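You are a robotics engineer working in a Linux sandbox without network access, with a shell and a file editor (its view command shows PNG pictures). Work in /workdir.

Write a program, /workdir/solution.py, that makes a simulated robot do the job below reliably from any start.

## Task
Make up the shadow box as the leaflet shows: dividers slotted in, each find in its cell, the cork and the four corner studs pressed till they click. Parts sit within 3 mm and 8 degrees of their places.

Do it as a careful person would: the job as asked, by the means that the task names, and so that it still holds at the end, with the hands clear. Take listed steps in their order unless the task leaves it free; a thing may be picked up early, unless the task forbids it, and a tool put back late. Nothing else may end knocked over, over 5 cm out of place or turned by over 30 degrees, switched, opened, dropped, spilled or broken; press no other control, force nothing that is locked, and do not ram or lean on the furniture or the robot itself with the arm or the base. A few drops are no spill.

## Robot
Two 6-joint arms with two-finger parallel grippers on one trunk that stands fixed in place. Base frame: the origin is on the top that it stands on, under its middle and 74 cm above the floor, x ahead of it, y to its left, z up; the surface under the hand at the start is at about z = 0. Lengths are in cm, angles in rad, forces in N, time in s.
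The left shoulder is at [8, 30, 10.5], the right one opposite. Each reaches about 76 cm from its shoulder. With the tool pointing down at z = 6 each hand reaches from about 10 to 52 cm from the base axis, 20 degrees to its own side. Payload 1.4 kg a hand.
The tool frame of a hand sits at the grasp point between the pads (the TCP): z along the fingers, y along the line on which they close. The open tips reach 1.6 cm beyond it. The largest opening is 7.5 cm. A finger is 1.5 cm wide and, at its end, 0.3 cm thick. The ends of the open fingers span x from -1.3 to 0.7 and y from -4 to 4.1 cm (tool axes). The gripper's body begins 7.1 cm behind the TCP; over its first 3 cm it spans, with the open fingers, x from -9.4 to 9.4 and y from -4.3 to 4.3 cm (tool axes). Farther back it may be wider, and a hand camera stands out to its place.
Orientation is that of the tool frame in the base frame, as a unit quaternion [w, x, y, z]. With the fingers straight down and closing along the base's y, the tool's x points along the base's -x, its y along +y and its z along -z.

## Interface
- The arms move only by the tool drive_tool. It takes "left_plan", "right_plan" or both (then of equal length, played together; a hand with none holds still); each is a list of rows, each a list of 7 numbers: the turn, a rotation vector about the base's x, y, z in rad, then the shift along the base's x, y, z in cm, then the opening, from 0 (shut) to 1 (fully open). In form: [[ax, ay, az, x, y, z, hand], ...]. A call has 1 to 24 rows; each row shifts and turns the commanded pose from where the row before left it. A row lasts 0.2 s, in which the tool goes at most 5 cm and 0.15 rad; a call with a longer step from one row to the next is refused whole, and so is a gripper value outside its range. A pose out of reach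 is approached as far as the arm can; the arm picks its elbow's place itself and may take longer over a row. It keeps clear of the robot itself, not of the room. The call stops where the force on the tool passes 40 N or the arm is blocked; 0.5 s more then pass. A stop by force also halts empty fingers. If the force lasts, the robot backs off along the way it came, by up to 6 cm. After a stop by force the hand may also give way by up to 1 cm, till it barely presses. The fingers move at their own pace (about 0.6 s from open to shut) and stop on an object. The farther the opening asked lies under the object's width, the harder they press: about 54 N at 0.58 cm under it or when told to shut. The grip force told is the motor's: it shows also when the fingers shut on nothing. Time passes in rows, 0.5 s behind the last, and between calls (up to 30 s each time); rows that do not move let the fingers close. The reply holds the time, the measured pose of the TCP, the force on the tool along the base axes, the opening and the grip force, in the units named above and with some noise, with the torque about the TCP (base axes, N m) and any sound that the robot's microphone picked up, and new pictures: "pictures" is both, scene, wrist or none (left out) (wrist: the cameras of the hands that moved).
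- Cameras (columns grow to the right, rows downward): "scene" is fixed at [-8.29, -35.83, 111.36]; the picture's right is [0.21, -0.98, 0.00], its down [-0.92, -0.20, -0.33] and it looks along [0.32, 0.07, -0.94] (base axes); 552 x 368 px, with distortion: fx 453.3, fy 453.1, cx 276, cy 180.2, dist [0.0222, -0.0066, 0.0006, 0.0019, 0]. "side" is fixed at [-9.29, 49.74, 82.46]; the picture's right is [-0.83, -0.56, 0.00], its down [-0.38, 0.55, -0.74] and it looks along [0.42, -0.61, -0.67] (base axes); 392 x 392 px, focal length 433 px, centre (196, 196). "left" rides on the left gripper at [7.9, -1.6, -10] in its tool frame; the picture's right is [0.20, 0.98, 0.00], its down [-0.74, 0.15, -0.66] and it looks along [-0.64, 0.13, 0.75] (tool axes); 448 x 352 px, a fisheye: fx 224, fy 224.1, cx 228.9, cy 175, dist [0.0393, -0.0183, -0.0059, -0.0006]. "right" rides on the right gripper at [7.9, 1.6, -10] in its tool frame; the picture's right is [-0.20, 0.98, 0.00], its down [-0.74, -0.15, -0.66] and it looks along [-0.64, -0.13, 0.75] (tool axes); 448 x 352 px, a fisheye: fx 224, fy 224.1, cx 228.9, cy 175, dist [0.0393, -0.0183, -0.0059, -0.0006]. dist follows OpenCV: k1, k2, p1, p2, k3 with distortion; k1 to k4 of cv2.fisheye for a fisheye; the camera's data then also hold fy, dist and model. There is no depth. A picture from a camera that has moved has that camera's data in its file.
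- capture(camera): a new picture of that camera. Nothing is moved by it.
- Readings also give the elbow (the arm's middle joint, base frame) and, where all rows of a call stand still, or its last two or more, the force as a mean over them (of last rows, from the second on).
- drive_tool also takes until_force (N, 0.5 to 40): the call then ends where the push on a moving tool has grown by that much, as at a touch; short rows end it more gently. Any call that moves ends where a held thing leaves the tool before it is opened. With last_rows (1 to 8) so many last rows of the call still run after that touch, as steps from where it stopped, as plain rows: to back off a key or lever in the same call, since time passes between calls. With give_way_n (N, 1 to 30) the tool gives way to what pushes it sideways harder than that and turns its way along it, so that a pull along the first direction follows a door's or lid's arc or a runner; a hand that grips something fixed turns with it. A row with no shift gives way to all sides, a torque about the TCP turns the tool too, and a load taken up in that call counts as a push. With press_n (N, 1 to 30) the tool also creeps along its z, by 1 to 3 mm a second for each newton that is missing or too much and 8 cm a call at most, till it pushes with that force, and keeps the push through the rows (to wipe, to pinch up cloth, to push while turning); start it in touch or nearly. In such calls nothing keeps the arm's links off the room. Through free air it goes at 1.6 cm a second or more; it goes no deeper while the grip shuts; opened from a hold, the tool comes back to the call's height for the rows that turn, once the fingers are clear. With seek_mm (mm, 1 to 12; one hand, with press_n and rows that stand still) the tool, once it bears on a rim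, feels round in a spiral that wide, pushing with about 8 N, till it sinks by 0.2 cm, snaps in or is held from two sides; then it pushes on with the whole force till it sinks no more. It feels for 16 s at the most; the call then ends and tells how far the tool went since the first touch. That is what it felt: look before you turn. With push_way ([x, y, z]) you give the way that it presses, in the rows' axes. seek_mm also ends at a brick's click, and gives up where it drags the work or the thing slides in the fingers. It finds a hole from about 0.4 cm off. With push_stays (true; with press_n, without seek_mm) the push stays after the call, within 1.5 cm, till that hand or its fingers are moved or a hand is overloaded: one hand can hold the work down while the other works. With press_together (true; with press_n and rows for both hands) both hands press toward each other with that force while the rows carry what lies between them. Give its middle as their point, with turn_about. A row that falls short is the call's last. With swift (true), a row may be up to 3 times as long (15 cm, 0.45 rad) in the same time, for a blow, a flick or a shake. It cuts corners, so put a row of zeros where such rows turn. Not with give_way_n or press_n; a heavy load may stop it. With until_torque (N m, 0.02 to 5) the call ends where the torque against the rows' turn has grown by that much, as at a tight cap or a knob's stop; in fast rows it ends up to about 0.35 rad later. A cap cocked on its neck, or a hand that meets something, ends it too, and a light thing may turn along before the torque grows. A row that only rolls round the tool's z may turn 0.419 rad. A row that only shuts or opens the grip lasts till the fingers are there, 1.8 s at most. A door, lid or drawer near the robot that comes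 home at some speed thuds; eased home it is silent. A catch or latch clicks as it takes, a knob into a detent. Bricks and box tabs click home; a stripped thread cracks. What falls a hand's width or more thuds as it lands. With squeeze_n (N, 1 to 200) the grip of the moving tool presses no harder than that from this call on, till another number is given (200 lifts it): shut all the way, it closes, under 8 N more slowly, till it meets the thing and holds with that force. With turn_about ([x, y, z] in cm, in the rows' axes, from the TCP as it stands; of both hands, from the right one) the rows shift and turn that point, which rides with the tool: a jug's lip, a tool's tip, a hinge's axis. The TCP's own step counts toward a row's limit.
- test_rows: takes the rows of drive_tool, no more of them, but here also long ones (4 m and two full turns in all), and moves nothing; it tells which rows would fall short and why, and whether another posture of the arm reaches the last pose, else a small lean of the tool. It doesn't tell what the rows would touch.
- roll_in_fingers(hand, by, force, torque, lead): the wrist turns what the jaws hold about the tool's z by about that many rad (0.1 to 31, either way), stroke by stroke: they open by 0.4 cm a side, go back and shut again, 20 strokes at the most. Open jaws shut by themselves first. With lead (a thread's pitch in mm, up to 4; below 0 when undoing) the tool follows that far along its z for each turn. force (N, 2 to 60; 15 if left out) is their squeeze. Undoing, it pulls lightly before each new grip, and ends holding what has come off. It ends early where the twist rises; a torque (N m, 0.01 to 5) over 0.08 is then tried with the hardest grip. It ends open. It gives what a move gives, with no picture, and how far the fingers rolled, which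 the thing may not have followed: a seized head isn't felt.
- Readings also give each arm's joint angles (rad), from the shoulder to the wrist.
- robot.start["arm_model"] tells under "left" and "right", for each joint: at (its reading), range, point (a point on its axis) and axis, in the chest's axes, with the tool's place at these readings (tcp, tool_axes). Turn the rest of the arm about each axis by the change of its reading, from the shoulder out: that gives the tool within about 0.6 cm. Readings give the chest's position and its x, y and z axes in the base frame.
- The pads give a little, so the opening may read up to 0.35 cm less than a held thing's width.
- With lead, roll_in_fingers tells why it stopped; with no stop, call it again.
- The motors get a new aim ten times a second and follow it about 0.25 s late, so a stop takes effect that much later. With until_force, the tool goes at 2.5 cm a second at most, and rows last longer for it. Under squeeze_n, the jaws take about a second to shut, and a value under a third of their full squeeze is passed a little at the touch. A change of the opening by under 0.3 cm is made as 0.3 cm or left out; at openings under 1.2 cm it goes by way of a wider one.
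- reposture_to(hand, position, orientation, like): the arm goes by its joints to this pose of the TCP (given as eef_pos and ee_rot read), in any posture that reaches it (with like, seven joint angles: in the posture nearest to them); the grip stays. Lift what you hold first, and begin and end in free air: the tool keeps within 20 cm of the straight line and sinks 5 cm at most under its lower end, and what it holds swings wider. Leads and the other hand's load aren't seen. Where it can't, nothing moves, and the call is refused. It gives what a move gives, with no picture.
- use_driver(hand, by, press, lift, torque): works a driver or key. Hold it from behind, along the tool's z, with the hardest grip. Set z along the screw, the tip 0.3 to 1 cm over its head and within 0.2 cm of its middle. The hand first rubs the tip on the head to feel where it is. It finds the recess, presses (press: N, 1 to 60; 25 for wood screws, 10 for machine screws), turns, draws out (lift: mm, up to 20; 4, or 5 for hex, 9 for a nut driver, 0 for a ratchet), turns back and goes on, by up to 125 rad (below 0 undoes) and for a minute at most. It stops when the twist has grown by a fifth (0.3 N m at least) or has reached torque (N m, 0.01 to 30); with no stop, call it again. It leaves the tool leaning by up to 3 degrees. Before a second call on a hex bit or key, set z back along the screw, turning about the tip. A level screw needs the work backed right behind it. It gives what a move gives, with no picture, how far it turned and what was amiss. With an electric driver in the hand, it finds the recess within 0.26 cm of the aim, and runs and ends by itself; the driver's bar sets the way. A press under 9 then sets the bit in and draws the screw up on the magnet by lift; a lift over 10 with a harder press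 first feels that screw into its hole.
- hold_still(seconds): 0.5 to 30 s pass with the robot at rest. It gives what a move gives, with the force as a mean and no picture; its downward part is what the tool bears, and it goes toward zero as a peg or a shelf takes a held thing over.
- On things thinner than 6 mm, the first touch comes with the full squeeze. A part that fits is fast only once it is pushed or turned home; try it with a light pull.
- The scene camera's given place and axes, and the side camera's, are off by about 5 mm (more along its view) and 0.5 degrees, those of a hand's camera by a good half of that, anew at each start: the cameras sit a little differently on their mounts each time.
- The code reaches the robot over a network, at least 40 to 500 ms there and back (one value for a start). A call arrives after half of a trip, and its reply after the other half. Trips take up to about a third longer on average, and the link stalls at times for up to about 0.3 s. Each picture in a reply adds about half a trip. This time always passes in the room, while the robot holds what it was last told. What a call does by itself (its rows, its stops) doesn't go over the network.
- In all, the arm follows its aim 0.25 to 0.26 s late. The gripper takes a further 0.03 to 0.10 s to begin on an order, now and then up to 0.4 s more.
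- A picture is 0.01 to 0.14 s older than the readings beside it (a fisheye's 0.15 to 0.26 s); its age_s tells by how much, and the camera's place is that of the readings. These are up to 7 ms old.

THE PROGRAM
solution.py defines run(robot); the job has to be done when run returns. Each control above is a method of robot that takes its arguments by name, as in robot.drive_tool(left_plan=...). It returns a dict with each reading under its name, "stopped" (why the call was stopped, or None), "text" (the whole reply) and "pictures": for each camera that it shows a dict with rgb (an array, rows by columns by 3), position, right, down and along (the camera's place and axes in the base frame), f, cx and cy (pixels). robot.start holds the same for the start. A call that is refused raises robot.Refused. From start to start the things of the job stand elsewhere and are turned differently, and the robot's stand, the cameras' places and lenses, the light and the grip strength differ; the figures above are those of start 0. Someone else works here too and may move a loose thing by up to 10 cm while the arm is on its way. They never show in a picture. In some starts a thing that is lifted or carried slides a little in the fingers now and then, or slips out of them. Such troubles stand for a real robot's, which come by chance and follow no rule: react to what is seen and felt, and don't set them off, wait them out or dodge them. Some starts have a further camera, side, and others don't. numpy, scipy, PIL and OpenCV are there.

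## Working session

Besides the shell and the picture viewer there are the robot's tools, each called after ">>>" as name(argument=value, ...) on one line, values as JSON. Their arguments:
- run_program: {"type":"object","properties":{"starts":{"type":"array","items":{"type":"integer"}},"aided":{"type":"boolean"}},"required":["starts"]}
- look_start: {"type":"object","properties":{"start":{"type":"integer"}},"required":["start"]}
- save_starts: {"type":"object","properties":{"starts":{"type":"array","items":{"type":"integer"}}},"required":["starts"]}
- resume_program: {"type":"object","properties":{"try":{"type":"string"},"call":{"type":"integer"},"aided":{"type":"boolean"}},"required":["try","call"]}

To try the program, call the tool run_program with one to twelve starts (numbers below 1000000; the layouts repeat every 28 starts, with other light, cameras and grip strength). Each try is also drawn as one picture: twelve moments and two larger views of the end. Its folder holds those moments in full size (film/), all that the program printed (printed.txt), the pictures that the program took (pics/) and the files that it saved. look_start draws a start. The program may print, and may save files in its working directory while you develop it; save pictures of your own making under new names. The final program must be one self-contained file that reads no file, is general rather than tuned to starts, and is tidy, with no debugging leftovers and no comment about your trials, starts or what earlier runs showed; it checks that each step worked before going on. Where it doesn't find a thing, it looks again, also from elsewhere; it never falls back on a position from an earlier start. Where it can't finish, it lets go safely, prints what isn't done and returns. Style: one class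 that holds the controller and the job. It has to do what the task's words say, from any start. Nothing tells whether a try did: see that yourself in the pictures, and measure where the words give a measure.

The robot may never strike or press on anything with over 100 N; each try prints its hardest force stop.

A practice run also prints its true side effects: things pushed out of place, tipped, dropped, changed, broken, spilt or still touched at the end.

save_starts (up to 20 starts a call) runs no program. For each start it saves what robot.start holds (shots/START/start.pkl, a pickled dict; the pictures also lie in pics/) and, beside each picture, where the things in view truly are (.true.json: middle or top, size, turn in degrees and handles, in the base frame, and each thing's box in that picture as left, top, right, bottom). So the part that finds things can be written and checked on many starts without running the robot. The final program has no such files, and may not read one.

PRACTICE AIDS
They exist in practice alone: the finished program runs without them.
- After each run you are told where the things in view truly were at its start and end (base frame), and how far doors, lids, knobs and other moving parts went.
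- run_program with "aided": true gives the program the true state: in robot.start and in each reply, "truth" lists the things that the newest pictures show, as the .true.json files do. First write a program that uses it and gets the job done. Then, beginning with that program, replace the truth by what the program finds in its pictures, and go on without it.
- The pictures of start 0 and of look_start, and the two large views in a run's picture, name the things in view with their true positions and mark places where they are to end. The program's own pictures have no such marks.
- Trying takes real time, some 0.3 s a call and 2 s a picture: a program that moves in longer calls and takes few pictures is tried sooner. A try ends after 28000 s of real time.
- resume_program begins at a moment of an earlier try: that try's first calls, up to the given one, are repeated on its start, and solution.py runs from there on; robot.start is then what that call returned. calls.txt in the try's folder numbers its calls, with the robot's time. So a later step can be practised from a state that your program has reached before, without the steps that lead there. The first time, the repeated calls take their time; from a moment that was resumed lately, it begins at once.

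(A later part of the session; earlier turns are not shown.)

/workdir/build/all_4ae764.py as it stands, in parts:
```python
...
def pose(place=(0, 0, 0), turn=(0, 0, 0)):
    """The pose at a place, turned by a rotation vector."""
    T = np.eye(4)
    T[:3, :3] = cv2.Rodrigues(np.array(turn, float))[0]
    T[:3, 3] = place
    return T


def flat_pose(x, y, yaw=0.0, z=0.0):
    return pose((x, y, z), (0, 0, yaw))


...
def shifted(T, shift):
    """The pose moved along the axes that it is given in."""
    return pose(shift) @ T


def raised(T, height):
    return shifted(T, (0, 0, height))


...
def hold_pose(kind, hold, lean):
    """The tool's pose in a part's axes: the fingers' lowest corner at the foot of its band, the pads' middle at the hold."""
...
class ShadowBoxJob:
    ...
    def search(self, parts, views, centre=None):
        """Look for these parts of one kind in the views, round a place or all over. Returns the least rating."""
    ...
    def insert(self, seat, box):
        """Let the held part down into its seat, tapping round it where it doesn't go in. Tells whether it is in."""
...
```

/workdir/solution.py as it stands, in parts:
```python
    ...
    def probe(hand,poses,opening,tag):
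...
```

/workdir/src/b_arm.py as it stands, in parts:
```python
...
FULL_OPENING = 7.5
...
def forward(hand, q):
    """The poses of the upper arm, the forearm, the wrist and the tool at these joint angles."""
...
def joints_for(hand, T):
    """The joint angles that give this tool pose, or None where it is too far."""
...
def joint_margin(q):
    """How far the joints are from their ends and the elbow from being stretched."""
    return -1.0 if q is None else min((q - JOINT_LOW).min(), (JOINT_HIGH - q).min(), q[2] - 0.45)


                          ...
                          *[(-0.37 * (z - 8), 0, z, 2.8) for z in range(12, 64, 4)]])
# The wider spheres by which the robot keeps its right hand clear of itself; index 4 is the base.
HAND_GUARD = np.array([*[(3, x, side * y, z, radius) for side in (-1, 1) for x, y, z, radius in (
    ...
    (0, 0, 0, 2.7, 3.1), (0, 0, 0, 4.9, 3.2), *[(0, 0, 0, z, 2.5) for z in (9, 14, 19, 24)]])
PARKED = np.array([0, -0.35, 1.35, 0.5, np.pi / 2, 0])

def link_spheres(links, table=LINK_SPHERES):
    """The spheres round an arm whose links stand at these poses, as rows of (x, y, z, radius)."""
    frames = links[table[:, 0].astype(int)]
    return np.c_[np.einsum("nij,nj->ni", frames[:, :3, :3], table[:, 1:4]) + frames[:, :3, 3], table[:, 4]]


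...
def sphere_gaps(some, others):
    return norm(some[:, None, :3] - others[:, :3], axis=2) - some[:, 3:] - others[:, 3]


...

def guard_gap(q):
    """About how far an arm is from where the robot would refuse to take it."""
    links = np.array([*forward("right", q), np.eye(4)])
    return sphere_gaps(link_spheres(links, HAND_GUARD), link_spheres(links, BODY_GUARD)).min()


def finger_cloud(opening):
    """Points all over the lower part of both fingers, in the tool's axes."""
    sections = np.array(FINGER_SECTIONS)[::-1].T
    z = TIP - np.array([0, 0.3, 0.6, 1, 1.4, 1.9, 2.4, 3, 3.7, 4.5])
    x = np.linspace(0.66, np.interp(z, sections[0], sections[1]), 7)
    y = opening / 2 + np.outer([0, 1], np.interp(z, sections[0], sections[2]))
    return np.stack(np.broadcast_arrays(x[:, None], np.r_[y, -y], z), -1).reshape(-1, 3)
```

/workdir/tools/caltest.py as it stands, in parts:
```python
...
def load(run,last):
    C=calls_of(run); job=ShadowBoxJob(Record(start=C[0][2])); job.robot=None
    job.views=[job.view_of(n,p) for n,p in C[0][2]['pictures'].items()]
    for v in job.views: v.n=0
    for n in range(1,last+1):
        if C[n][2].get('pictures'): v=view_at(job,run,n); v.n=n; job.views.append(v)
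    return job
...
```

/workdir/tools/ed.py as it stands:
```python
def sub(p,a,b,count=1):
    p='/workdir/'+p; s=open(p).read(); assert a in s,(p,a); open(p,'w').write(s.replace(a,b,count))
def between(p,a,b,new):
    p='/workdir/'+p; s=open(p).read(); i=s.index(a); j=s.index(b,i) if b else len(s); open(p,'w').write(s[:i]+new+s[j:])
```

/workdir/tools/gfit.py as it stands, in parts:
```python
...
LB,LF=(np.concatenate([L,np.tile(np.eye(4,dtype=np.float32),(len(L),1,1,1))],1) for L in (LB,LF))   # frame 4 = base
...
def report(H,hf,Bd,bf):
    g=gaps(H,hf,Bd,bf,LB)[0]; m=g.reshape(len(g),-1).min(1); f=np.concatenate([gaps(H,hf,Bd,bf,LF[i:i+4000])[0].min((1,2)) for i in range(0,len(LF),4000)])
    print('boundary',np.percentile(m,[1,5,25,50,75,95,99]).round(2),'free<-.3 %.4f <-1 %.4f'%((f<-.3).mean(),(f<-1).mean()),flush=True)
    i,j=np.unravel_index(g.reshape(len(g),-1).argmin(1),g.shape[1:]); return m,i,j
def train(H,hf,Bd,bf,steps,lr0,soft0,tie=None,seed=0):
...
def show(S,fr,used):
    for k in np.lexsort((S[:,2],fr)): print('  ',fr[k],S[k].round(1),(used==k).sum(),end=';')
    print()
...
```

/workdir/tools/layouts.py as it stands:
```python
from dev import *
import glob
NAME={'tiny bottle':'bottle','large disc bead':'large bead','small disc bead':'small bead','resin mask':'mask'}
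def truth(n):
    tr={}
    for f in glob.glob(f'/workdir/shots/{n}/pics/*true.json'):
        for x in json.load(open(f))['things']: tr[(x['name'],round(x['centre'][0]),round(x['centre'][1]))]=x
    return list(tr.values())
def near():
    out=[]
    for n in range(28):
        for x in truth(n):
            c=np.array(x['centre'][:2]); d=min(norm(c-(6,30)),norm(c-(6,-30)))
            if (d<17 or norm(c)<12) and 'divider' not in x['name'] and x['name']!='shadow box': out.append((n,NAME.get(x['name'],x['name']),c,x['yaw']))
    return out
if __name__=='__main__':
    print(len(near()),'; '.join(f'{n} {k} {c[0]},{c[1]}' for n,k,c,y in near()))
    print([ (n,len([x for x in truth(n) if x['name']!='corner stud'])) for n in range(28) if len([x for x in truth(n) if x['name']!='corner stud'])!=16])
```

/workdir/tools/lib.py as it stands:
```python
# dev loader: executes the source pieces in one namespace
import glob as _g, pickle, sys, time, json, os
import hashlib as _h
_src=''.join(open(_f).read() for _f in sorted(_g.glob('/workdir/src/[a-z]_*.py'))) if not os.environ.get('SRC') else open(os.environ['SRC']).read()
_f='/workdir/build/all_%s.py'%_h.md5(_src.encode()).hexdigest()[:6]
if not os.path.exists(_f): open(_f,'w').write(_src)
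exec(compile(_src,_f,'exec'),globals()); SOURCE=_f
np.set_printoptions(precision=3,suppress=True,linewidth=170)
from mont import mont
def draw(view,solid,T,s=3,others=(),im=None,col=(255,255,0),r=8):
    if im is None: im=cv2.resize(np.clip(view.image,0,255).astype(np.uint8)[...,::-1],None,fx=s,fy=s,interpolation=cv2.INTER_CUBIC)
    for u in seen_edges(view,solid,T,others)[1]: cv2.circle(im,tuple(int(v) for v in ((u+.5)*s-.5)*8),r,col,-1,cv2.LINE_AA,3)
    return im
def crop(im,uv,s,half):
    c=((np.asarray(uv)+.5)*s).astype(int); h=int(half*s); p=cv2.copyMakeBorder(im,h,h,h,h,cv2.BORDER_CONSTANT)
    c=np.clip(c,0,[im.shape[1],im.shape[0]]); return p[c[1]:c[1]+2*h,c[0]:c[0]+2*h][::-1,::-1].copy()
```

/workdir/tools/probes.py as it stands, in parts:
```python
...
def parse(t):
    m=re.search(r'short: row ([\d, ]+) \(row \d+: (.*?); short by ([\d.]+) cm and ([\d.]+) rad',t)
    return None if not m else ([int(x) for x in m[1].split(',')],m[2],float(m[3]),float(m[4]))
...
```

>>> run_program(starts=[0,1,2,3,4,5])

```text
start 0: the program ran to its end; ended at 95 s after 778 calls; force stops 0; side effects: none; picture: runs/021_start0/film.png
truly, at the start (base frame, cm): shadow box middle [27.9, -19.5, 2.1], turned -88.0 degrees; red spool middle [29.3, -36.9, 1.4], turned -178.0 degrees; teal spool middle [18.2, -36.5, 1.4], turned -89.0 degrees; tiny bottle middle [38.9, -15.5, 1.6], turned -158.0 degrees; large cog middle [48.0, -55.4, 0.4], turned -138.0 degrees; small cog middle [17.4, -43.7, 0.4], turned -81.0 degrees; large disc bead middle [31.9, -42.1, 0.4], turned 51.0 degrees; small disc bead middle [12.6, -66.0, 0.4], turned -165.0 degrees; domino middle [46.0, -65.8, 0.5], turned 180.0 degrees; resin mask middle [35.3, -63.5, 0.5],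 turned 118.0 degrees; thimble middle [23.2, -42.4, 1.1], turned -77.0 degrees; long divider middle [23.1, 8.6, 1.8], turned -89.0 degrees; short divider middle [26.0, 8.3, 1.8], turned -90.0 degrees; short divider middle [30.5, 8.3, 1.8], turned -90.0 degrees; short divider middle [35.0, 8.3, 1.8], turned -90.0 degrees; cork middle [50.2, -39.0, 0.7], turned 82.0 degrees
truly, at the end (base frame, cm): shadow box middle [27.9, -19.5, 2.1], turned -88.0 degrees; red spool middle [29.3, -36.9, 1.4], turned -178.0 degrees; teal spool middle [18.2, -36.5, 1.4], turned -89.0 degrees; tiny bottle middle [38.9, -15.5, 1.6], turned -158.0 degrees; large cog middle [48.0, -55.4, 0.4], turned -138.0 degrees; small cog middle [17.4, -43.7, 0.4], turned -81.0 degrees; large disc bead middle [31.9, -42.1, 0.4], turned 51.0 degrees; small disc bead middle [12.6, -66.0, 0.4], turned -165.0 degrees; domino middle [46.0, -65.8, 0.5], turned 180.0 degrees; resin mask middle [35.3, -63.5, 0.5], turned 118.0 degrees; thimble middle [23.2, -42.4, 1.1], turned -77.0 degrees; long divider middle [23.1, 8.6, 1.8], turned -89.0 degrees; short divider middle [26.0, 8.3, 1.8], turned -90.0 degrees; short divider middle [30.5, 8.3, 1.8], turned -90.0 degrees; short divider middle [35.0, 8.3, 1.8], turned -90.0 degrees; cork middle [50.2, -39.0, 0.7], turned 82.0 degrees
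0.43
776

start 1: the program ran to its end; ended at 78 s after 795 calls; force stops 0; side effects: none; picture: runs/021_start1/film.png
truly, at the start (base frame, cm): shadow box middle [27.8, -9.9, 2.1], turned -92.0 degrees; red spool middle [32.1, -44.3, 1.4], turned 150.0 degrees; teal spool middle [20.8, -27.9, 1.4], turned 121.0 degrees; tiny bottle middle [41.1, 4.2, 1.6], turned -145.0 degrees; large cog middle [31.4, -39.3, 0.4], turned -89.0 degrees; small cog middle [28.6, -50.9, 0.4], turned -105.0 degrees; large disc bead middle [11.4, -44.5, 0.4], turned 68.0 degrees; small disc bead middle [22.2, -35.6, 0.4], turned -174.0 degrees; domino middle [39.5, -9.2, 0.5], turned 63.0 degrees; resin mask middle [41.8, -17.1, 0.5], turned 170.0 degrees; thimble middle [15.9, -6.2, 1.1], turned 158.0 degrees; long divider middle [21.5, 18.3, 1.8], turned -90.0 degrees; short divider middle [26.0, 18.3, 1.8], turned -90.0 degrees; short divider middle [30.5, 18.3, 1.8], turned -90.0 degrees; short divider middle [35.0, 18.3, 1.8], turned -90.0 degrees; cork middle [16.5, -29.9, 0.7], turned -82.0 degrees
truly, at the end (base frame, cm): shadow box middle [27.8, -9.9, 2.1], turned -92.0 degrees; red spool middle [32.1, -44.3, 1.4], turned 150.0 degrees; teal spool middle [20.8, -27.9, 1.4], turned 121.0 degrees; tiny bottle middle [41.1, 4.2, 1.6], turned -145.0 degrees; large cog middle [31.4, -39.3, 0.4], turned -89.0 degrees; small cog middle [28.6, -50.9, 0.4], turned -105.0 degrees; large disc bead middle [11.4, -44.5, 0.4], turned 68.0 degrees; small disc bead middle [22.2, -35.6, 0.4], turned -174.0 degrees; domino middle [39.5, -9.2, 0.5], turned 63.0 degrees; resin mask middle [41.8, -17.1, 0.5], turned 170.0 degrees; thimble middle [15.9,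 -6.2, 1.1], turned 158.0 degrees; long divider middle [21.5, 18.3, 1.8], turned -90.0 degrees; short divider middle [26.0, 18.3, 1.8], turned -90.0 degrees; short divider middle [30.5, 18.3, 1.8], turned -90.0 degrees; short divider middle [35.0, 18.3, 1.8], turned -90.0 degrees; cork middle [16.5, -29.9, 0.7], turned -82.0 degrees
2.2
793

start 2: the program ran to its end; ended at 96 s after 728 calls; force stops 0; side effects: none; picture: runs/021_start2/film.png
truly, at the start (base frame, cm): shadow box middle [28.7, 10.5, 2.1], turned -92.0 degrees; red spool middle [26.5, -32.5, 1.4], turned -137.0 degrees; teal spool middle [50.0, -23.4, 1.4], turned -62.0 degrees; tiny bottle middle [39.7, 2.9, 1.6], turned 103.0 degrees; large cog middle [37.4, -7.5, 0.4], turned 106.0 degrees; small cog middle [40.4, 16.3, 0.4], turned -178.0 degrees; large disc bead middle [31.4, -26.9, 0.4], turned -2.0 degrees; small disc bead middle [30.2, -12.0, 0.4], turned 65.0 degrees; domino middle [5.0, -8.3, 0.5], turned 33.0 degrees; resin mask middle [12.8, -19.1, 0.5], turned -108.0 degrees; thimble middle [15.3, -1.9, 1.1], turned -98.0 degrees; long divider middle [21.5, 38.3, 1.8], turned -90.0 degrees; short divider middle [26.0, 38.3, 1.8], turned -90.0 degrees; short divider middle [30.5, 38.3, 1.8], turned -90.0 degrees; short divider middle [35.0, 38.3, 1.8], turned -90.0 degrees; cork middle [36.4, -23.9, 0.7], turned -25.0 degrees
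truly, at the end (base frame, cm): shadow box middle [28.7, 10.5, 2.1], turned -92.0 degrees; red spool middle [26.5, -32.5, 1.4], turned -137.0 degrees; teal spool middle [50.0, -23.4, 1.4], turned -62.0 degrees; tiny bottle middle [39.7, 2.9, 1.6], turned 103.0 degrees; large cog middle [37.4, -7.5, 0.4], turned 106.0 degrees; small cog middle [40.4, 16.3, 0.4], turned -178.0 degrees; large disc bead middle [31.4, -26.9, 0.4], turned -2.0 degrees; small disc bead middle [30.2, -12.0, 0.4], turned 65.0 degrees; domino middle [5.0, -8.3, 0.5], turned 33.0 degrees; resin mask middle [12.8, -19.1, 0.5], turned -108.0 degrees; thimble middle [15.3, -1.9, 1.1], turned -98.0 degrees; long divider middle [21.5, 38.3, 1.8], turned -90.0 degrees; short divider middle [26.0, 38.3, 1.8], turned -90.0 degrees; short divider middle [30.5, 38.3, 1.8], turned -90.0 degrees; short divider middle [35.0, 38.3, 1.8], turned -90.0 degrees; cork middle [36.4, -23.9, 0.7], turned -25.0 degrees
3.29
726

start 3: the program ran to its end; ended at 121 s after 702 calls; force stops 0; side effects: none; picture: runs/021_start3/film.png
truly, at the start (base frame, cm): shadow box middle [27.6, 14.9, 2.1], turned -90.0 degrees; red spool middle [15.5, -5.3, 1.4], turned 179.0 degrees; teal spool middle [36.4, -21.3, 1.4], turned -14.0 degrees; tiny bottle middle [16.0, 9.9, 1.6], turned 37.0 degrees; large cog middle [27.7, -16.5, 0.4], turned -53.0 degrees; small cog middle [8.7, 4.5, 0.4], turned 60.0 degrees; large disc bead middle [31.5, -3.1, 0.4], turned -15.0 degrees; small disc bead middle [14.3, -13.4, 0.4], turned 54.0 degrees; domino middle [5.7, -7.2, 0.5], turned -176.0 degrees; resin mask middle [37.3, -9.8, 0.5], turned 54.0 degrees; thimble middle [50.2, -6.9, 1.1], turned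 161.0 degrees; long divider middle [22.9, 43.4, 1.8], turned -86.0 degrees; short divider middle [26.0, 43.3, 1.8], turned -90.0 degrees; short divider middle [30.5, 43.3, 1.8], turned -90.0 degrees; short divider middle [35.0, 43.3, 1.8], turned -90.0 degrees; cork middle [19.3, -22.1, 0.7], turned 24.0 degrees
truly, at the end (base frame, cm): shadow box middle [27.6, 14.9, 2.1], turned -90.0 degrees; red spool middle [15.5, -5.3, 1.4], turned 179.0 degrees; teal spool middle [36.4, -21.3, 1.4], turned -14.0 degrees; tiny bottle middle [16.0, 9.9, 1.6], turned 37.0 degrees; large cog middle [27.7, -16.5, 0.4], turned -53.0 degrees; small cog middle [8.7, 4.5, 0.4], turned 60.0 degrees; large disc bead middle [31.5, -3.1, 0.4], turned -15.0 degrees; small disc bead middle [14.3, -13.4, 0.4], turned 54.0 degrees; domino middle [5.7, -7.2, 0.5], turned -176.0 degrees; resin mask middle [37.3, -9.8, 0.5], turned 54.0 degrees; thimble middle [50.2, -6.9, 1.1], turned 161.0 degrees; long divider middle [22.9, 43.4, 1.8], turned -86.0 degrees; short divider middle [26.0, 43.3, 1.8], turned -90.0 degrees; short divider middle [30.5, 43.3, 1.8], turned -90.0 degrees; short divider middle [35.0, 43.3, 1.8], turned -90.0 degrees; cork middle [19.3, -22.1, 0.7], turned 24.0 degrees
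4.4
700

start 4: the program ran to its end; ended at 162 s after 598 calls; force stops 0; side effects: none; picture: runs/021_start4/film.png
truly, at the start (base frame, cm): shadow box middle [21.3, -3.1, 2.1], turned 168.0 degrees; red spool middle [29.1, -34.9, 1.4], turned 165.0 degrees; teal spool middle [34.4, -38.1, 1.4], turned 19.0 degrees; tiny bottle middle [39.1, -40.8, 1.6], turned 62.0 degrees; large cog middle [33.8, -22.4, 0.4], turned 108.0 degrees; small cog middle [0.0, -36.8, 0.4], turned 82.0 degrees; large disc bead middle [26.1, -28.0, 0.4], turned 65.0 degrees; small disc bead middle [31.1, -44.5, 0.4], turned 128.0 degrees; domino middle [1.5, -14.5, 0.5], turned 55.0 degrees; resin mask middle [11.8, -21.2, 0.5], turned 14.0 degrees; thimble middle [23.8, -43.2, 1.1], turned 135.0 degrees; long divider middle [16.5, 23.3, 1.8], turned -90.0 degrees; short divider middle [21.0, 23.3, 1.8], turned -90.0 degrees; short divider middle [25.5, 23.3, 1.8], turned -90.0 degrees; short divider middle [30.0, 23.3, 1.8], turned -90.0 degrees; cork middle [22.7, -48.5, 0.7], turned 8.0 degrees
truly, at the end (base frame, cm): shadow box middle [21.3, -3.1, 2.1], turned 168.0 degrees; red spool middle [29.1, -34.9, 1.4], turned 165.0 degrees; teal spool middle [34.4, -38.1, 1.4], turned 19.0 degrees; tiny bottle middle [39.1, -40.8, 1.6], turned 62.0 degrees; large cog middle [33.8, -22.4, 0.4], turned 108.0 degrees; small cog middle [0.0, -36.8, 0.4], turned 82.0 degrees; large disc bead middle [26.1, -28.0, 0.4], turned 65.0 degrees; small disc bead middle [31.1, -44.5, 0.4], turned 128.0 degrees; domino middle [1.5, -14.5, 0.5], turned 55.0 degrees; resin mask middle [11.8, -21.2, 0.5], turned 14.0 degrees; thimble middle [23.8, -43.2, 1.1],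 turned 135.0 degrees; long divider middle [16.5, 23.3, 1.8], turned -90.0 degrees; short divider middle [21.0, 23.3, 1.8], turned -90.0 degrees; short divider middle [25.5, 23.3, 1.8], turned -90.0 degrees; short divider middle [30.0, 23.3, 1.8], turned -90.0 degrees; cork middle [22.7, -48.5, 0.7], turned 8.0 degrees
5.2
596

start 5: the program ran to its end; ended at 150 s after 653 calls; force stops 0; side effects: none; picture: runs/021_start5/film.png
truly, at the start (base frame, cm): shadow box middle [27.2, 6.8, 2.1], turned -178.0 degrees; red spool middle [28.2, -12.7, 1.4], turned 13.0 degrees; teal spool middle [13.3, -42.0, 1.4], turned 62.0 degrees; tiny bottle middle [53.0, -41.5, 1.6], turned -32.0 degrees; large cog middle [28.4, -33.9, 0.4], turned 122.0 degrees; small cog middle [29.7, -6.8, 0.4], turned -56.0 degrees; large disc bead middle [39.9, -18.0, 0.4], turned 34.0 degrees; small disc bead middle [19.4, -4.9, 0.4], turned -59.0 degrees; domino middle [38.7, -28.3, 0.5], turned -64.0 degrees; resin mask middle [5.9, -9.5, 0.5], turned 22.0 degrees; thimble middle [15.4, -31.4, 1.1], turned 170.0 degrees; long divider middle [21.5, 28.3, 1.8], turned -90.0 degrees; short divider middle [26.0, 28.3, 1.8], turned -90.0 degrees; short divider middle [30.5, 28.3, 1.8], turned -90.0 degrees; short divider middle [35.0, 28.3, 1.8], turned -90.0 degrees; cork middle [34.1, -11.3, 0.7], turned 51.0 degrees
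truly, at the end (base frame, cm): shadow box middle [27.2, 6.8, 2.1], turned -178.0 degrees; red spool middle [28.2, -12.7, 1.4], turned 13.0 degrees; teal spool middle [13.3, -42.0, 1.4], turned 62.0 degrees; tiny bottle middle [53.0, -41.5, 1.6], turned -32.0 degrees; large cog middle [28.4, -33.9, 0.4], turned 122.0 degrees; small cog middle [29.7, -6.8, 0.4], turned -56.0 degrees; large disc bead middle [39.9, -18.0, 0.4], turned 34.0 degrees; small disc bead middle [19.4, -4.9, 0.4], turned -59.0 degrees; domino middle [38.7, -28.3, 0.5], turned -64.0 degrees; resin mask middle [5.9, -9.5, 0.5], turned 22.0 degrees; thimble middle [15.4, -31.4, 1.1], turned 170.0 degrees; long divider middle [21.5, 28.3, 1.8], turned -90.0 degrees; short divider middle [26.0, 28.3, 1.8], turned -90.0 degrees; short divider middle [30.5, 28.3, 1.8], turned -90.0 degrees; short divider middle [35.0, 28.3, 1.8], turned -90.0 degrees; cork middle [34.1, -11.3, 0.7], turned 51.0 degrees
3.81
651
```

```bash
cd /workdir/tools; cat > gfit2.py <<'EOF'
# guard fit with finger spheres that follow the true opening
from dev import *
import re,glob
def parse(t):
    m=re.search(r'short: row ([\d, ]+) \(row \d+: (.*?); short by ([\d.]+) cm and ([\d.]+) rad',t)
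    return None if not m else ([int(x) for x in m[1].split(',')],m[2],float(m[3]),float(m[4]))
B,F=[],[]
for f in glob.glob('/workdir/runs/02[01]_start*/probe.pkl'):
    for hand,P,o,tag,t in pickle.load(open(f,'rb')):
        p=parse(t); o=7.5 if '020_' in f else o
        if p and 'body' not in p[1]: continue
        n=p[0][0]-1 if p else len(P)
        F+=[(hand,T,o) for T in P[10:n]]
        if p and n>=11 and p[3]==0:
            d=P[n][:3,3]-P[n-1][:3,3]; L=norm(d)
            if p[2]<L-0.15: B.append((hand,shifted(P[n],-d/L*p[2]),o))
def prep(D):
    L=[];O=[]
    for d in D:
        q=joints_for(d[0],d[1])
        if q is not None and joint_margin(q)>-0.02:
            l=forward('right',q); s=(7.5-d[2])/2; L.append([*l,np.eye(4),l[3]@pose((0,-s,0)),l[3]@pose((0,s,0))]); O.append(d[2])
    return np.array(L,np.float32),np.array(O)
import gfit
(gfit.LB,OB),(gfit.LF,OF)=prep(B),prep(F)
k=np.r_[np.flatnonzero(OB>7)[::2],np.flatnonzero(OB<7)]; gfit.LB=gfit.LB[k]; OB=OB[k]
k=np.r_[np.flatnonzero(OF>7)[::2],np.flatnonzero(OF<7)]; gfit.LF=gfit.LF[k]
print(len(OB),(OB<7).sum())
pairs=[(-0.4,3.8,0.7,2.8),(0,4.6,-3.1,2.8),(-4.3,3.7,-5.6,4.6),(0.1,5.9,-5.9,2.5),(-8.7,5.8,-6.4,2.5),(-8,3,-8,2.5),(-1,3,-8,2.5)]
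H=np.array(pairs+[(x,-y,z,r) for x,y,z,r in pairs]+list(HAND_GUARD[10:,1:]),np.float32); hf=np.array([5]*5+[3]*2+[6]*5+[3]*2+[3]*4+[2]*3)
Bd=BODY_GUARD[:,1:].astype(np.float32); bf=BODY_GUARD[:,0].astype(int)
def tie(H,Bd):
    m=(H[:7]+H[7:14]*(1,-1,1,1))/2; H[:7]=m; H[7:14]=m*(1,-1,1,1); Bd[4:8]=Bd[:4]*(1,-1,1,1); Bd[8:,1]=0; Bd[bf==0,0]=0; H[17:,1]=0
def rep():
    m,i,j=gfit.report(H,hf,Bd,bf)
    for o in np.unique(OB.round()): print('   o',o,np.percentile(m[OB.round()==o],[1,5,50,95,99]).round(2),end='')
    print(); return i,j
rep(); gfit.train(H,hf,Bd,bf,1500,.04,.2,tie); i,j=rep(); gfit.show(H,hf,i); gfit.show(Bd,bf,j)
EOF
OMP_NUM_THREADS=1 python gfit2.py
```

```text
5727 2641
boundary [-0.88 -0.48 -0.13  0.03  0.2   0.51  0.89] free<-.3 0.0131 <-1 0.0008
   o 0.0 [-0.8  -0.42  0.1   0.96  1.25]   o 2.0 [-0.85 -0.42  0.06  0.7   0.94]   o 3.0 [-0.67 -0.4   0.02  0.5   0.87]   o 4.0 [-0.88 -0.44  0.03  0.5   0.72]   o 5.0 [-0.64 -0.4   0.04  0.46  0.84]   o 8.0 [-0.93 -0.52  0.03  0.42  0.64]
boundary [-0.85 -0.47 -0.13  0.03  0.18  0.43  0.64] free<-.3 0.0137 <-1 0.0008
   o 0.0 [-0.86 -0.61  0.03  0.48  0.63]   o 2.0 [-0.77 -0.45  0.03  0.45  0.7 ]   o 3.0 [-0.64 -0.42  0.01  0.38  0.56]   o 4.0 [-0.85 -0.4   0.03  0.43  0.63]   o 5.0 [-0.63 -0.39  0.03  0.45  0.63]   o 8.0 [-0.91 -0.5   0.03  0.42  0.64]
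   2 [ 0.7  0.  -1.2  5.3] 2;   2 [-6.4  0.   6.7  5.8] 12;   2 [0.9 0.  7.8 4.6] 52;   3 [ -4.6   0.  -13.2   5.3] 45;   3 [  9.8   1.6 -11.8   2.6] 572;   3 [  7.5   1.3 -11.4   3. ] 135;   3 [  9.2   3.1 -11.4   2.4] 535;   3 [-0.7  3.4 -7.8  3.2] 111;   3 [-0.7 -3.4 -7.8  3.2] 165;   3 [-7.6  2.5 -7.6  4.2] 75;   3 [-7.6 -2.5 -7.6  4.2] 80;   5 [-8.9  6.  -6.4  2.8] 167;   5 [ 0.1  5.9 -5.9  3. ] 508;   5 [-4.4  3.7 -5.7  5.1] 383;   5 [-0.   4.6 -3.2  3.3] 484;   5 [-0.3  3.7  0.7  3.3] 429;   6 [-8.9 -6.  -6.4  2.8] 148;   6 [ 0.1 -5.9 -5.9  3. ] 585;   6 [-4.4 -3.7 -5.7  5.1] 349;   6 [-0.  -4.6 -3.2  3.3] 504;   6 [-0.3 -3.7  0.7  3.3] 386;
   0 [0.  0.  2.4 2.7] 180;   0 [0.  0.  4.9 2.7] 407;   0 [0.  0.  8.4 1.9] 108;   0 [ 0.   0.  12.9  2. ] 24;   0 [ 0.   0.  19.   2.5] 0;   0 [ 0.   0.  24.   2.5] 0;   4 [0.3 0.  3.5 2.8] 425;   4 [  6.  -36.8   4.3   2.1] 1432;   4 [ 6.  36.8  4.3  2.1] 0;   4 [  6.4 -22.7   4.3   1.8] 893;   4 [ 6.4 22.7  4.3  1.8] 181;   4 [  5.9 -29.7   4.7   2.4] 109;   4 [ 5.9 29.7  4.7  2.4] 0;   4 [-0.   0.   8.7  1.2] 160;   4 [  6.1 -30.   10.2   4.3] 1726;   4 [ 6.1 30.  10.2  4.3] 4;   4 [-1.3  0.  13.7  0.1] 55;   4 [-2.9  0.  17.3  0.7] 19;   4 [-5.9  0.  22.4  1.9] 4;   4 [-7.   0.  25.8  1.4] 0;   4 [-8.1  0.  30.   1.8] 0;   4 [-9.6  0.  34.   1.8] 0;   4 [-11.1   0.   38.    1.8] 0;   4 [-12.6   0.   42.    1.8] 0;   4 [-14.1   0.   46.    1.8] 0;   4 [-15.5   0.   50.    1.8] 0;   4 [-17.    0.   54.    1.8] 0;   4 [-18.5   0.   58.    1.8] 0;   4 [-20.    0.   62.    1.8] 0;
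```

```bash
cd /workdir/tools; cat > /tmp/e.py <<'EOF'
import sys; sys.path.insert(0,'/workdir/tools')
from ed import *
between('src/b_arm.py','# The wider spheres by','PARKED =','''# The wider spheres by which the robot keeps its right hand clear of itself; 4 is the base, 5 and 6 are the fingers.
HAND_GUARD = np.array([
    *[(index, x, side * y, z, radius) for side, index in ((1, 5), (-1, 6)) for x, y, z, radius in (
        (-0.3, -0.05, 0.7, 2.3), (0, 0.85, -3.2, 2.3), (-4.4, -0.05, -5.7, 4.1), (0.1, 2.15, -5.9, 2), (-8.9, 2.25, -6.4, 1.8))],
    *[(3, x, side * y, -7.7, radius) for side in (1, -1) for x, y, radius in ((-0.7, 3.4, 2.2), (-7.6, 2.5, 3.2))],
    (3, 9.8, 1.6, -11.8, 1.6), (3, 9.2, 3.1, -11.4, 1.4), (3, 7.5, 1.3, -11.4, 2), (3, -4.6, 0, -13.2, 4.3),
    (2, 0.9, 0, 7.8, 3.6), (2, -6.4, 0, 6.7, 4.8), (2, 0.7, 0, -1.2, 4.3)])
BODY_GUARD = np.array([
    *[(4, x, side * y, z, radius) for side in (1, -1) for x, y, z, radius in (
        (6.4, 22.7, 4.3, 2.8), (5.9, 29.7, 4.7, 3.4), (6, 36.8, 4.3, 3.1), (6.1, 30, 10.2, 5.3))],
    (4, 0.3, 0, 3.5, 3.8), (4, 0, 0, 8.7, 2.2), (4, -1.3, 0, 13.7, 1.1), (4, -2.9, 0, 17.3, 1.7),
    *[(4, -0.37 * (z - 8), 0, z, 2.7) for z in range(22, 64, 4)],
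    (0, 0, 0, 2.4, 3.7), (0, 0, 0, 4.9, 3.7), *[(0, 0, 0, z, 3) for z in (8.5, 13, 18, 23)]])
''')
between('src/b_arm.py','def guard_gap(q):','def finger_cloud','''def guard_gap(q, opening):
    """About how far an arm is from where the robot would refuse to take it."""
    links = forward("right", q)
    links = np.array([*links, np.eye(4), *[links[3] @ pose((0, side * opening / 2, 0)) for side in (1, -1)]])
    return sphere_gaps(link_spheres(links, HAND_GUARD), link_spheres(links, BODY_GUARD)).min()


''')
sub('src/m_job.py','guard_gap(q)','guard_gap(q, FULL_OPENING)'); sub('src/o_plan.py','guard_gap(q)','guard_gap(q, kind.width + 2)')
EOF
python /tmp/e.py; cat > hard.py <<'EOF'
from layouts import *
def best(name,c,yaw,leans):
    kind=[k for k in KINDS if k.name==name][0]; s=''; o=kind.width+1.3
    for hand in HANDS:
        for lean in leans:
            b=(-9,-9)
            for hold in kind.holds:
              for spin in kind.spins:
                G=flat_pose(*c,yaw*DEG)@spin@hold_pose(kind,hold,lean*DEG); q=joints_for(hand,raised(G,-.3))
                if joint_margin(q)<.04: continue
                g=guard_gap(q,o)
                if g<-1: continue
                qs=[joints_for(hand,raised(G,z)) for z in (2,4,6.2)]
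                up=min([g]+[guard_gap(x,o) if joint_margin(x)>.04 else -9 for x in qs])
                b=(max(b[0],g),max(b[1],up))
            if b[0]>-1: s+=f' {hand[0]}{lean}:{b[0]:.1f}'+(f'^{b[1]:.1f}' if b[1]<b[0]-.3 else '')
    return s
for n,name,c,yaw in near()+[(20,'red spool',np.array([12.9,-36.4]),0)]:
    if min(norm(c-(6,30)),norm(c-(6,-30)))<15.5 or norm(c)<9.5:
        s=best(name,c,yaw,(0,-15,15,-30,30,-45,45,-60))
        v=[float(x.split(':')[1].split('^')[-1]) for x in s.split()]
        if max(v,default=-9)<3.5: print(n,name,c,s)
EOF
python hard.py
```

```text
1 large bead [ 11.4 -44.5]  r0:2.3 r-15:3.2 r15:1.6 r-30:4.0^3.3 r30:1.3 r-45:3.7^1.8 r45:1.3 r-60:2.5^1.8
1 cork [ 16.5 -29.9]  l45:0.3^-0.0 r0:1.0 r-15:2.1 r15:-0.2 r-30:3.5^2.3 r30:-0.3^-9.0 r-45:3.9^1.5 r-60:3.5^0.5
2 mask [ 12.8 -19.1]  l15:-0.9^-9.0 r0:-0.0 r-15:0.9 r15:-0.9 r-30:1.5^0.5 r-45:1.1^-0.2 r-60:0.4^-0.6
3 domino [ 5.7 -7.2]  l0:1.3 l-15:-0.6^-9.0 l15:0.9 l30:-0.5
4 small cog [  0.  -36.8]  r-30:0.1 r-45:0.3^-1.3 r-60:-0.6^-1.8
4 mask [ 11.8 -21.2] 
5 teal spool [ 13.3 -42. ]  r0:2.3 r-15:3.0 r15:1.4 r-30:2.8 r30:2.0 r-45:2.9^1.6 r45:1.1 r-60:2.1^1.4
5 thimble [ 15.4 -31.4]  r0:0.2^-0.3 r-15:1.7^1.1 r15:-0.8 r-30:2.4^1.5 r-45:3.0^0.8 r-60:2.5^0.2
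6 large bead [6.9 5.6]  l0:0.5 l-15:1.5 l15:0.2 l-30:3.0^2.5 l30:1.8 l-45:2.1^1.6 l45:2.9^2.5 l-60:1.2^0.8 r0:1.5^1.2 r-15:2.7^2.2 r15:0.9^0.2 r-30:3.0^1.5 r30:0.4 r-45:1.6^0.6 r45:1.4^1.0 r-60:0.4^-0.0
6 small bead [ 12.3 -20.3]  l0:-0.8^-9.0 l-15:0.6^0.1 l15:-0.4^-9.0 l-30:2.3^1.4 l30:0.2 l-45:1.5^0.4 l45:2.1^1.4 l-60:0.5^-0.4 r0:1.3 r-15:2.3^1.6 r15:0.3 r-30:2.3^1.4 r30:-0.5 r-45:1.5^0.2 r-60:0.5^-0.7
7 domino [ 17.  -21.3]  l15:2.4^-9.0 l30:2.2 l45:2.3 r0:2.5 r-15:2.6 r15:2.7^2.4 r-30:2.6^2.2 r30:2.5^2.2 r-45:3.1^2.1 r-60:3.4^2.2
8 bottle [ 13.  -22.7]  l-15:0.1^-9.0 l-30:1.3^0.7 l30:0.0 l-45:0.6^-0.1 l45:1.2^0.7 l-60:-0.1^-0.7 r0:0.7 r-15:2.3^1.7 r15:-0.8 r-30:2.0^1.5 r30:-0.9^-9.0 r-45:1.3^0.5 r-60:0.5^-0.7
10 mask [ 16.1 -27.8]  r0:-0.7^-1.2 r-15:-0.0^-0.7 r15:-0.9^-1.6 r-30:0.9^0.2 r-45:0.2 r-60:0.7^-0.1
11 domino [ 5.4 -7.1]  l0:0.2 l-15:0.5 l15:0.5 l-30:0.7 l30:0.9 l-45:0.6 l45:1.3^1.0 l-60:0.5 r0:0.2 r-15:0.5 r15:0.1 r-30:0.7 r-45:0.6^-0.2 r45:-0.3^-1.9 r-60:0.5^-0.4
11 cork [ 16.8 -28.3]  l30:0.1^-9.0 l-45:4.4^-9.0 l45:1.0 r0:1.6^1.3 r-15:3.0^2.6 r15:0.2 r-30:3.5^2.6 r30:-0.2 r-45:4.1^1.9 r-60:3.7^0.5
12 thimble [ 14.2 -39.8]  r0:2.2 r-15:2.5 r15:1.2 r-30:3.0^2.4 r30:1.3 r-45:2.7^1.8 r45:0.3^-0.2 r-60:2.4^1.4
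13 red spool [ 15.1 -24.3]  l-15:1.5^-9.0 l-30:2.7^2.4 l30:-0.4 l-45:2.2^1.8 l45:2.6 l-60:1.7^-9.0 r0:1.4 r-15:2.2 r15:-0.1 r-30:3.4^2.2 r30:-0.4^-1.3 r-45:3.1^1.2 r-60:2.4^-0.3
14 teal spool [ 11.  -41.1]  r0:0.5 r-15:1.1^0.7 r15:-0.4 r-30:1.1 r30:-0.2^-0.5 r-45:0.9^-0.7 r-60:0.2^-0.8
14 mask [  7.8 -16.3]  l-30:-0.9 l30:-0.8 l-45:-0.9 l45:-0.4 l-60:-0.8 r-30:-0.9 r-45:-0.9 r-60:-0.8
15 teal spool [8.2 4.2]  l0:1.3 l-15:3.1 l15:1.0 l-30:2.8 l30:2.5 l-45:2.0 l45:2.8 l-60:1.3 r0:2.1 r-15:2.6 r15:1.5^1.0 r-30:2.8^2.3 r30:2.1 r-45:1.5^1.1 r45:1.9 r-60:0.7
17 thimble [ 13.7 -23.9]  l-30:2.3^-9.0 l30:-0.6^-9.0 l-45:1.7^0.7 l45:1.9^1.2 l-60:0.9^0.2 r0:0.8^0.4 r-15:1.8 r15:-0.8 r-30:2.7^1.6 r30:-0.9^-9.0 r-45:2.2^1.0 r-60:1.4^-0.1
18 large cog [ 12.7 -21.4]  l-15:-0.3 l15:-0.7^-9.0 l-30:2.0^1.0 l30:-0.5 l-45:1.2^0.0 l45:1.7^1.0 l-60:0.3^-0.7 r0:1.2^0.7 r-15:2.6^1.7 r15:-0.2^-0.8 r-30:2.4^1.5 r30:-0.8 r-45:1.7^0.6 r-60:0.7^-1.1
18 domino [  4.4 -44.1]  r0:-0.5 r-15:-0.3 r15:-0.2 r-30:-0.0 r30:0.1 r-45:-0.1 r-60:-0.2
19 red spool [  3.  -17.3]  l0:0.8 l-15:1.3^0.9 l15:-0.2^-0.5 l-30:1.1^0.6 l30:1.4 l-45:0.3^-0.2 l45:1.0 l-60:-0.5^-0.8 r0:0.5 r-15:0.9^0.4 r15:-0.2 r-30:1.1^0.6 r30:-0.1^-0.5 r-45:0.3^-0.7 r-60:-0.1^-0.8
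20 large cog [  4.6 -17.1]  l-15:-0.1 l-30:0.6^-0.6 l30:-0.3 l-45:0.1^-1.5 l45:0.3^-0.1 l-60:-0.7^-2.0 r0:-0.2 r-15:1.0^0.4 r-30:0.6^0.1 r-45:0.1^-1.5 r-60:-0.5^-9.0
21 red spool [16.3 24.7]  l0:2.0 l-15:3.3 l15:0.5 l-30:4.0^2.9 l30:0.4^-0.4 l-45:4.3^2.0 l-60:3.7^0.2 r30:0.4 r-45:3.5^-9.0 r45:3.2 r-60:2.8^2.4
22 large cog [  6.1 -16.3]  l15:-1.0 l-30:0.1 l30:-0.0 l-45:-0.7^-1.1 l45:1.5^0.8 l-60:-0.8 r0:0.6 r-15:1.6^1.0 r15:-0.4 r-30:1.7^0.7 r-45:1.0^-1.0 r-60:0.1^-1.0
22 small cog [ 8.6 -2.3]  l0:1.1 l-15:2.0 l15:0.5 l-30:3.0^2.6 l30:0.7 l-45:2.1^0.7 l45:1.8^1.5 l-60:0.4^-0.0 r0:1.1 r-15:2.4^2.0 r15:0.2 r-30:3.0^2.6 r30:1.8 r-45:2.1^1.6 r45:2.8^2.5 r-60:1.1^0.7
24 large cog [  5.  -15.7]  l0:-0.4 l-15:0.4 l15:-0.7 l-30:1.1^0.3 l30:0.3 l-45:0.9^-0.4 l45:1.4^0.7 l-60:0.2^-0.5 r0:0.2 r-15:1.2 r15:-0.7 r-30:1.7^0.7 r30:-0.4 r-45:1.1^-0.4 r-60:0.2^-0.5
20 red spool [ 12.9 -36.4]  r0:-0.8 r-15:-0.2 r15:-1.0 r-30:0.4^-0.0 r-45:0.3^-0.2 r-60:0.4^-1.9
```

```bash
cd /workdir/tools; cat > hard2.py <<'EOF'
from layouts import *
def best(name,c,yaw,holds,low=None,width=None,spare=1.0,rolls=(0,),fine=1):
    kind=Record(**vars([k for k in KINDS if k.name==name][0])); o=(width or kind.width)+spare; res=[]
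    if low is not None: kind.band=(low,low+1)
    spins=kind.spins if kind.period else [flat_pose(0,0,a*DEG) for a in np.arange(0,360,10)]
    for hand in HANDS:
        for lean in (0,-10,-20,-30,-38,-45,15,30,45,52):
            for hold in holds or kind.holds:
              H=hold_pose(kind,hold,lean*DEG)
              for spin in spins:
                for roll in rolls:
                  G=flat_pose(*c,yaw*DEG)@spin@H@pose((0,0,1.6))@pose(turn=(roll*DEG,0,0))@pose((0,0,-1.6)); q=joints_for(hand,raised(G,-.3))
                  if joint_margin(q)<.04: continue
                  g=guard_gap(q,o)
                  if g<-1: continue
                  x=np.r_[G[1,1],-G[0,1],0]; ups=[]
                  for d in (0,3,-3,6,-6):
                    qs=[joints_for(hand,shifted(G,(x*d+(0,0,6))*s)) for s in (.3,.6,1)]
                    ups.append((min([g]+[guard_gap(x,o) if joint_margin(x)>.04 else -9 for x in qs])-abs(d)*.02,d))
                  res.append((*max(ups),hand[0],lean,hold[:2],roll))
    return '%.1f lead %d %s%d %s roll %d'%max(res) if res else 'none'
P={(n,k):(c,y) for n,k,c,y in near()}; P[20,'red spool']=(np.array([12.9,-36.4]),0)
if __name__=='__main__':
  for n,k in [(2,'mask'),(4,'mask'),(10,'mask'),(14,'mask')]:
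    print(n,k,best(k,*P[n,k],None),'| roll',best(k,*P[n,k],None,rolls=(8,-8)),'| long',best(k,*P[n,k],[(0,0,0),(0,0,np.pi)],width=4.45))
  for n,k in [(3,'domino'),(11,'domino'),(18,'domino')]:
    print(n,k,best(k,*P[n,k],None),'| off',best(k,*P[n,k],[(0,y,np.pi/2) for y in (-1.5,1.5)]),'| long',best(k,*P[n,k],[(0,0,0)],width=4.4))
  for n,k in [(4,'small cog'),(20,'large cog'),(24,'large cog'),(22,'large cog')]:
    print(n,k,best(k,*P[n,k],None),'| roll',best(k,*P[n,k],None,rolls=(8,-8)))
  for n,k in [(20,'red spool'),(19,'red spool'),(14,'teal spool')]:
    print(n,k,best(k,*P[n,k],None),'| low',best(k,*P[n,k],None,low=.15))
EOF
python hard2.py
```

```text
2 mask 1.5 lead 6 r-30 (0, -0.37) roll 0 | roll 1.6 lead 3 r-20 (0, -0.37) roll 8 | long 1.5 lead -3 l52 (0, 0) roll 0
4 mask none | roll -0.8 lead -6 l52 (0, -0.37) roll 8 | long 2.1 lead 3 r-20 (0, 0) roll 0
10 mask 0.9 lead 3 r-30 (0, -0.37) roll 0 | roll 1.9 lead 3 r-38 (0, -0.37) roll -8 | long 1.4 lead 0 r-38 (0, 0) roll 0
14 mask -0.2 lead -6 l52 (0, -0.37) roll 0 | roll 0.1 lead -6 l30 (0, -0.37) roll 8 | long 2.3 lead 3 r-30 (0, 0) roll 0
3 domino 1.3 lead 0 l0 (0, 0) roll 0 | off 0.9 lead 0 l0 (0, 1.5) roll 0 | long 1.3 lead 3 r-20 (0, 0) roll 0
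11 domino 1.3 lead -6 l52 (0, 0) roll 0 | off 1.8 lead -3 l52 (0, -1.5) roll 0 | long -0.0 lead -6 r52 (0, 0) roll 0
18 domino 0.3 lead 0 r30 (0, 0) roll 0 | off 0.9 lead 0 r-30 (0, 1.5) roll 0 | long 2.9 lead 3 r-30 (0, 0) roll 0
4 small cog 0.5 lead 3 r-38 (0, 0) roll 0 | roll 0.9 lead 6 r-30 (0, 0) roll 8
20 large cog 0.7 lead 3 r-10 (0, 0) roll 0 | roll 0.9 lead -3 l52 (0, 0) roll 8
24 large cog 1.6 lead 6 r-30 (0, 0) roll 0 | roll 1.7 lead -3 l52 (0, 0) roll -8
22 large cog 1.8 lead 3 r-20 (0, 0) roll 0 | roll 1.7 lead 3 r-20 (0, 0) roll -8
20 red spool 0.4 lead 3 r-30 (0, 0) roll 0 | low 0.4 lead 3 r-38 (0, 0) roll 0
19 red spool 1.4 lead -3 l30 (0, 0) roll 0 | low 1.5 lead 3 l-20 (0, 0) roll 0
14 teal spool 1.1 lead 0 r-30 (0, 0) roll 0 | low 1.4 lead 3 r-30 (0, 0) roll 0
```

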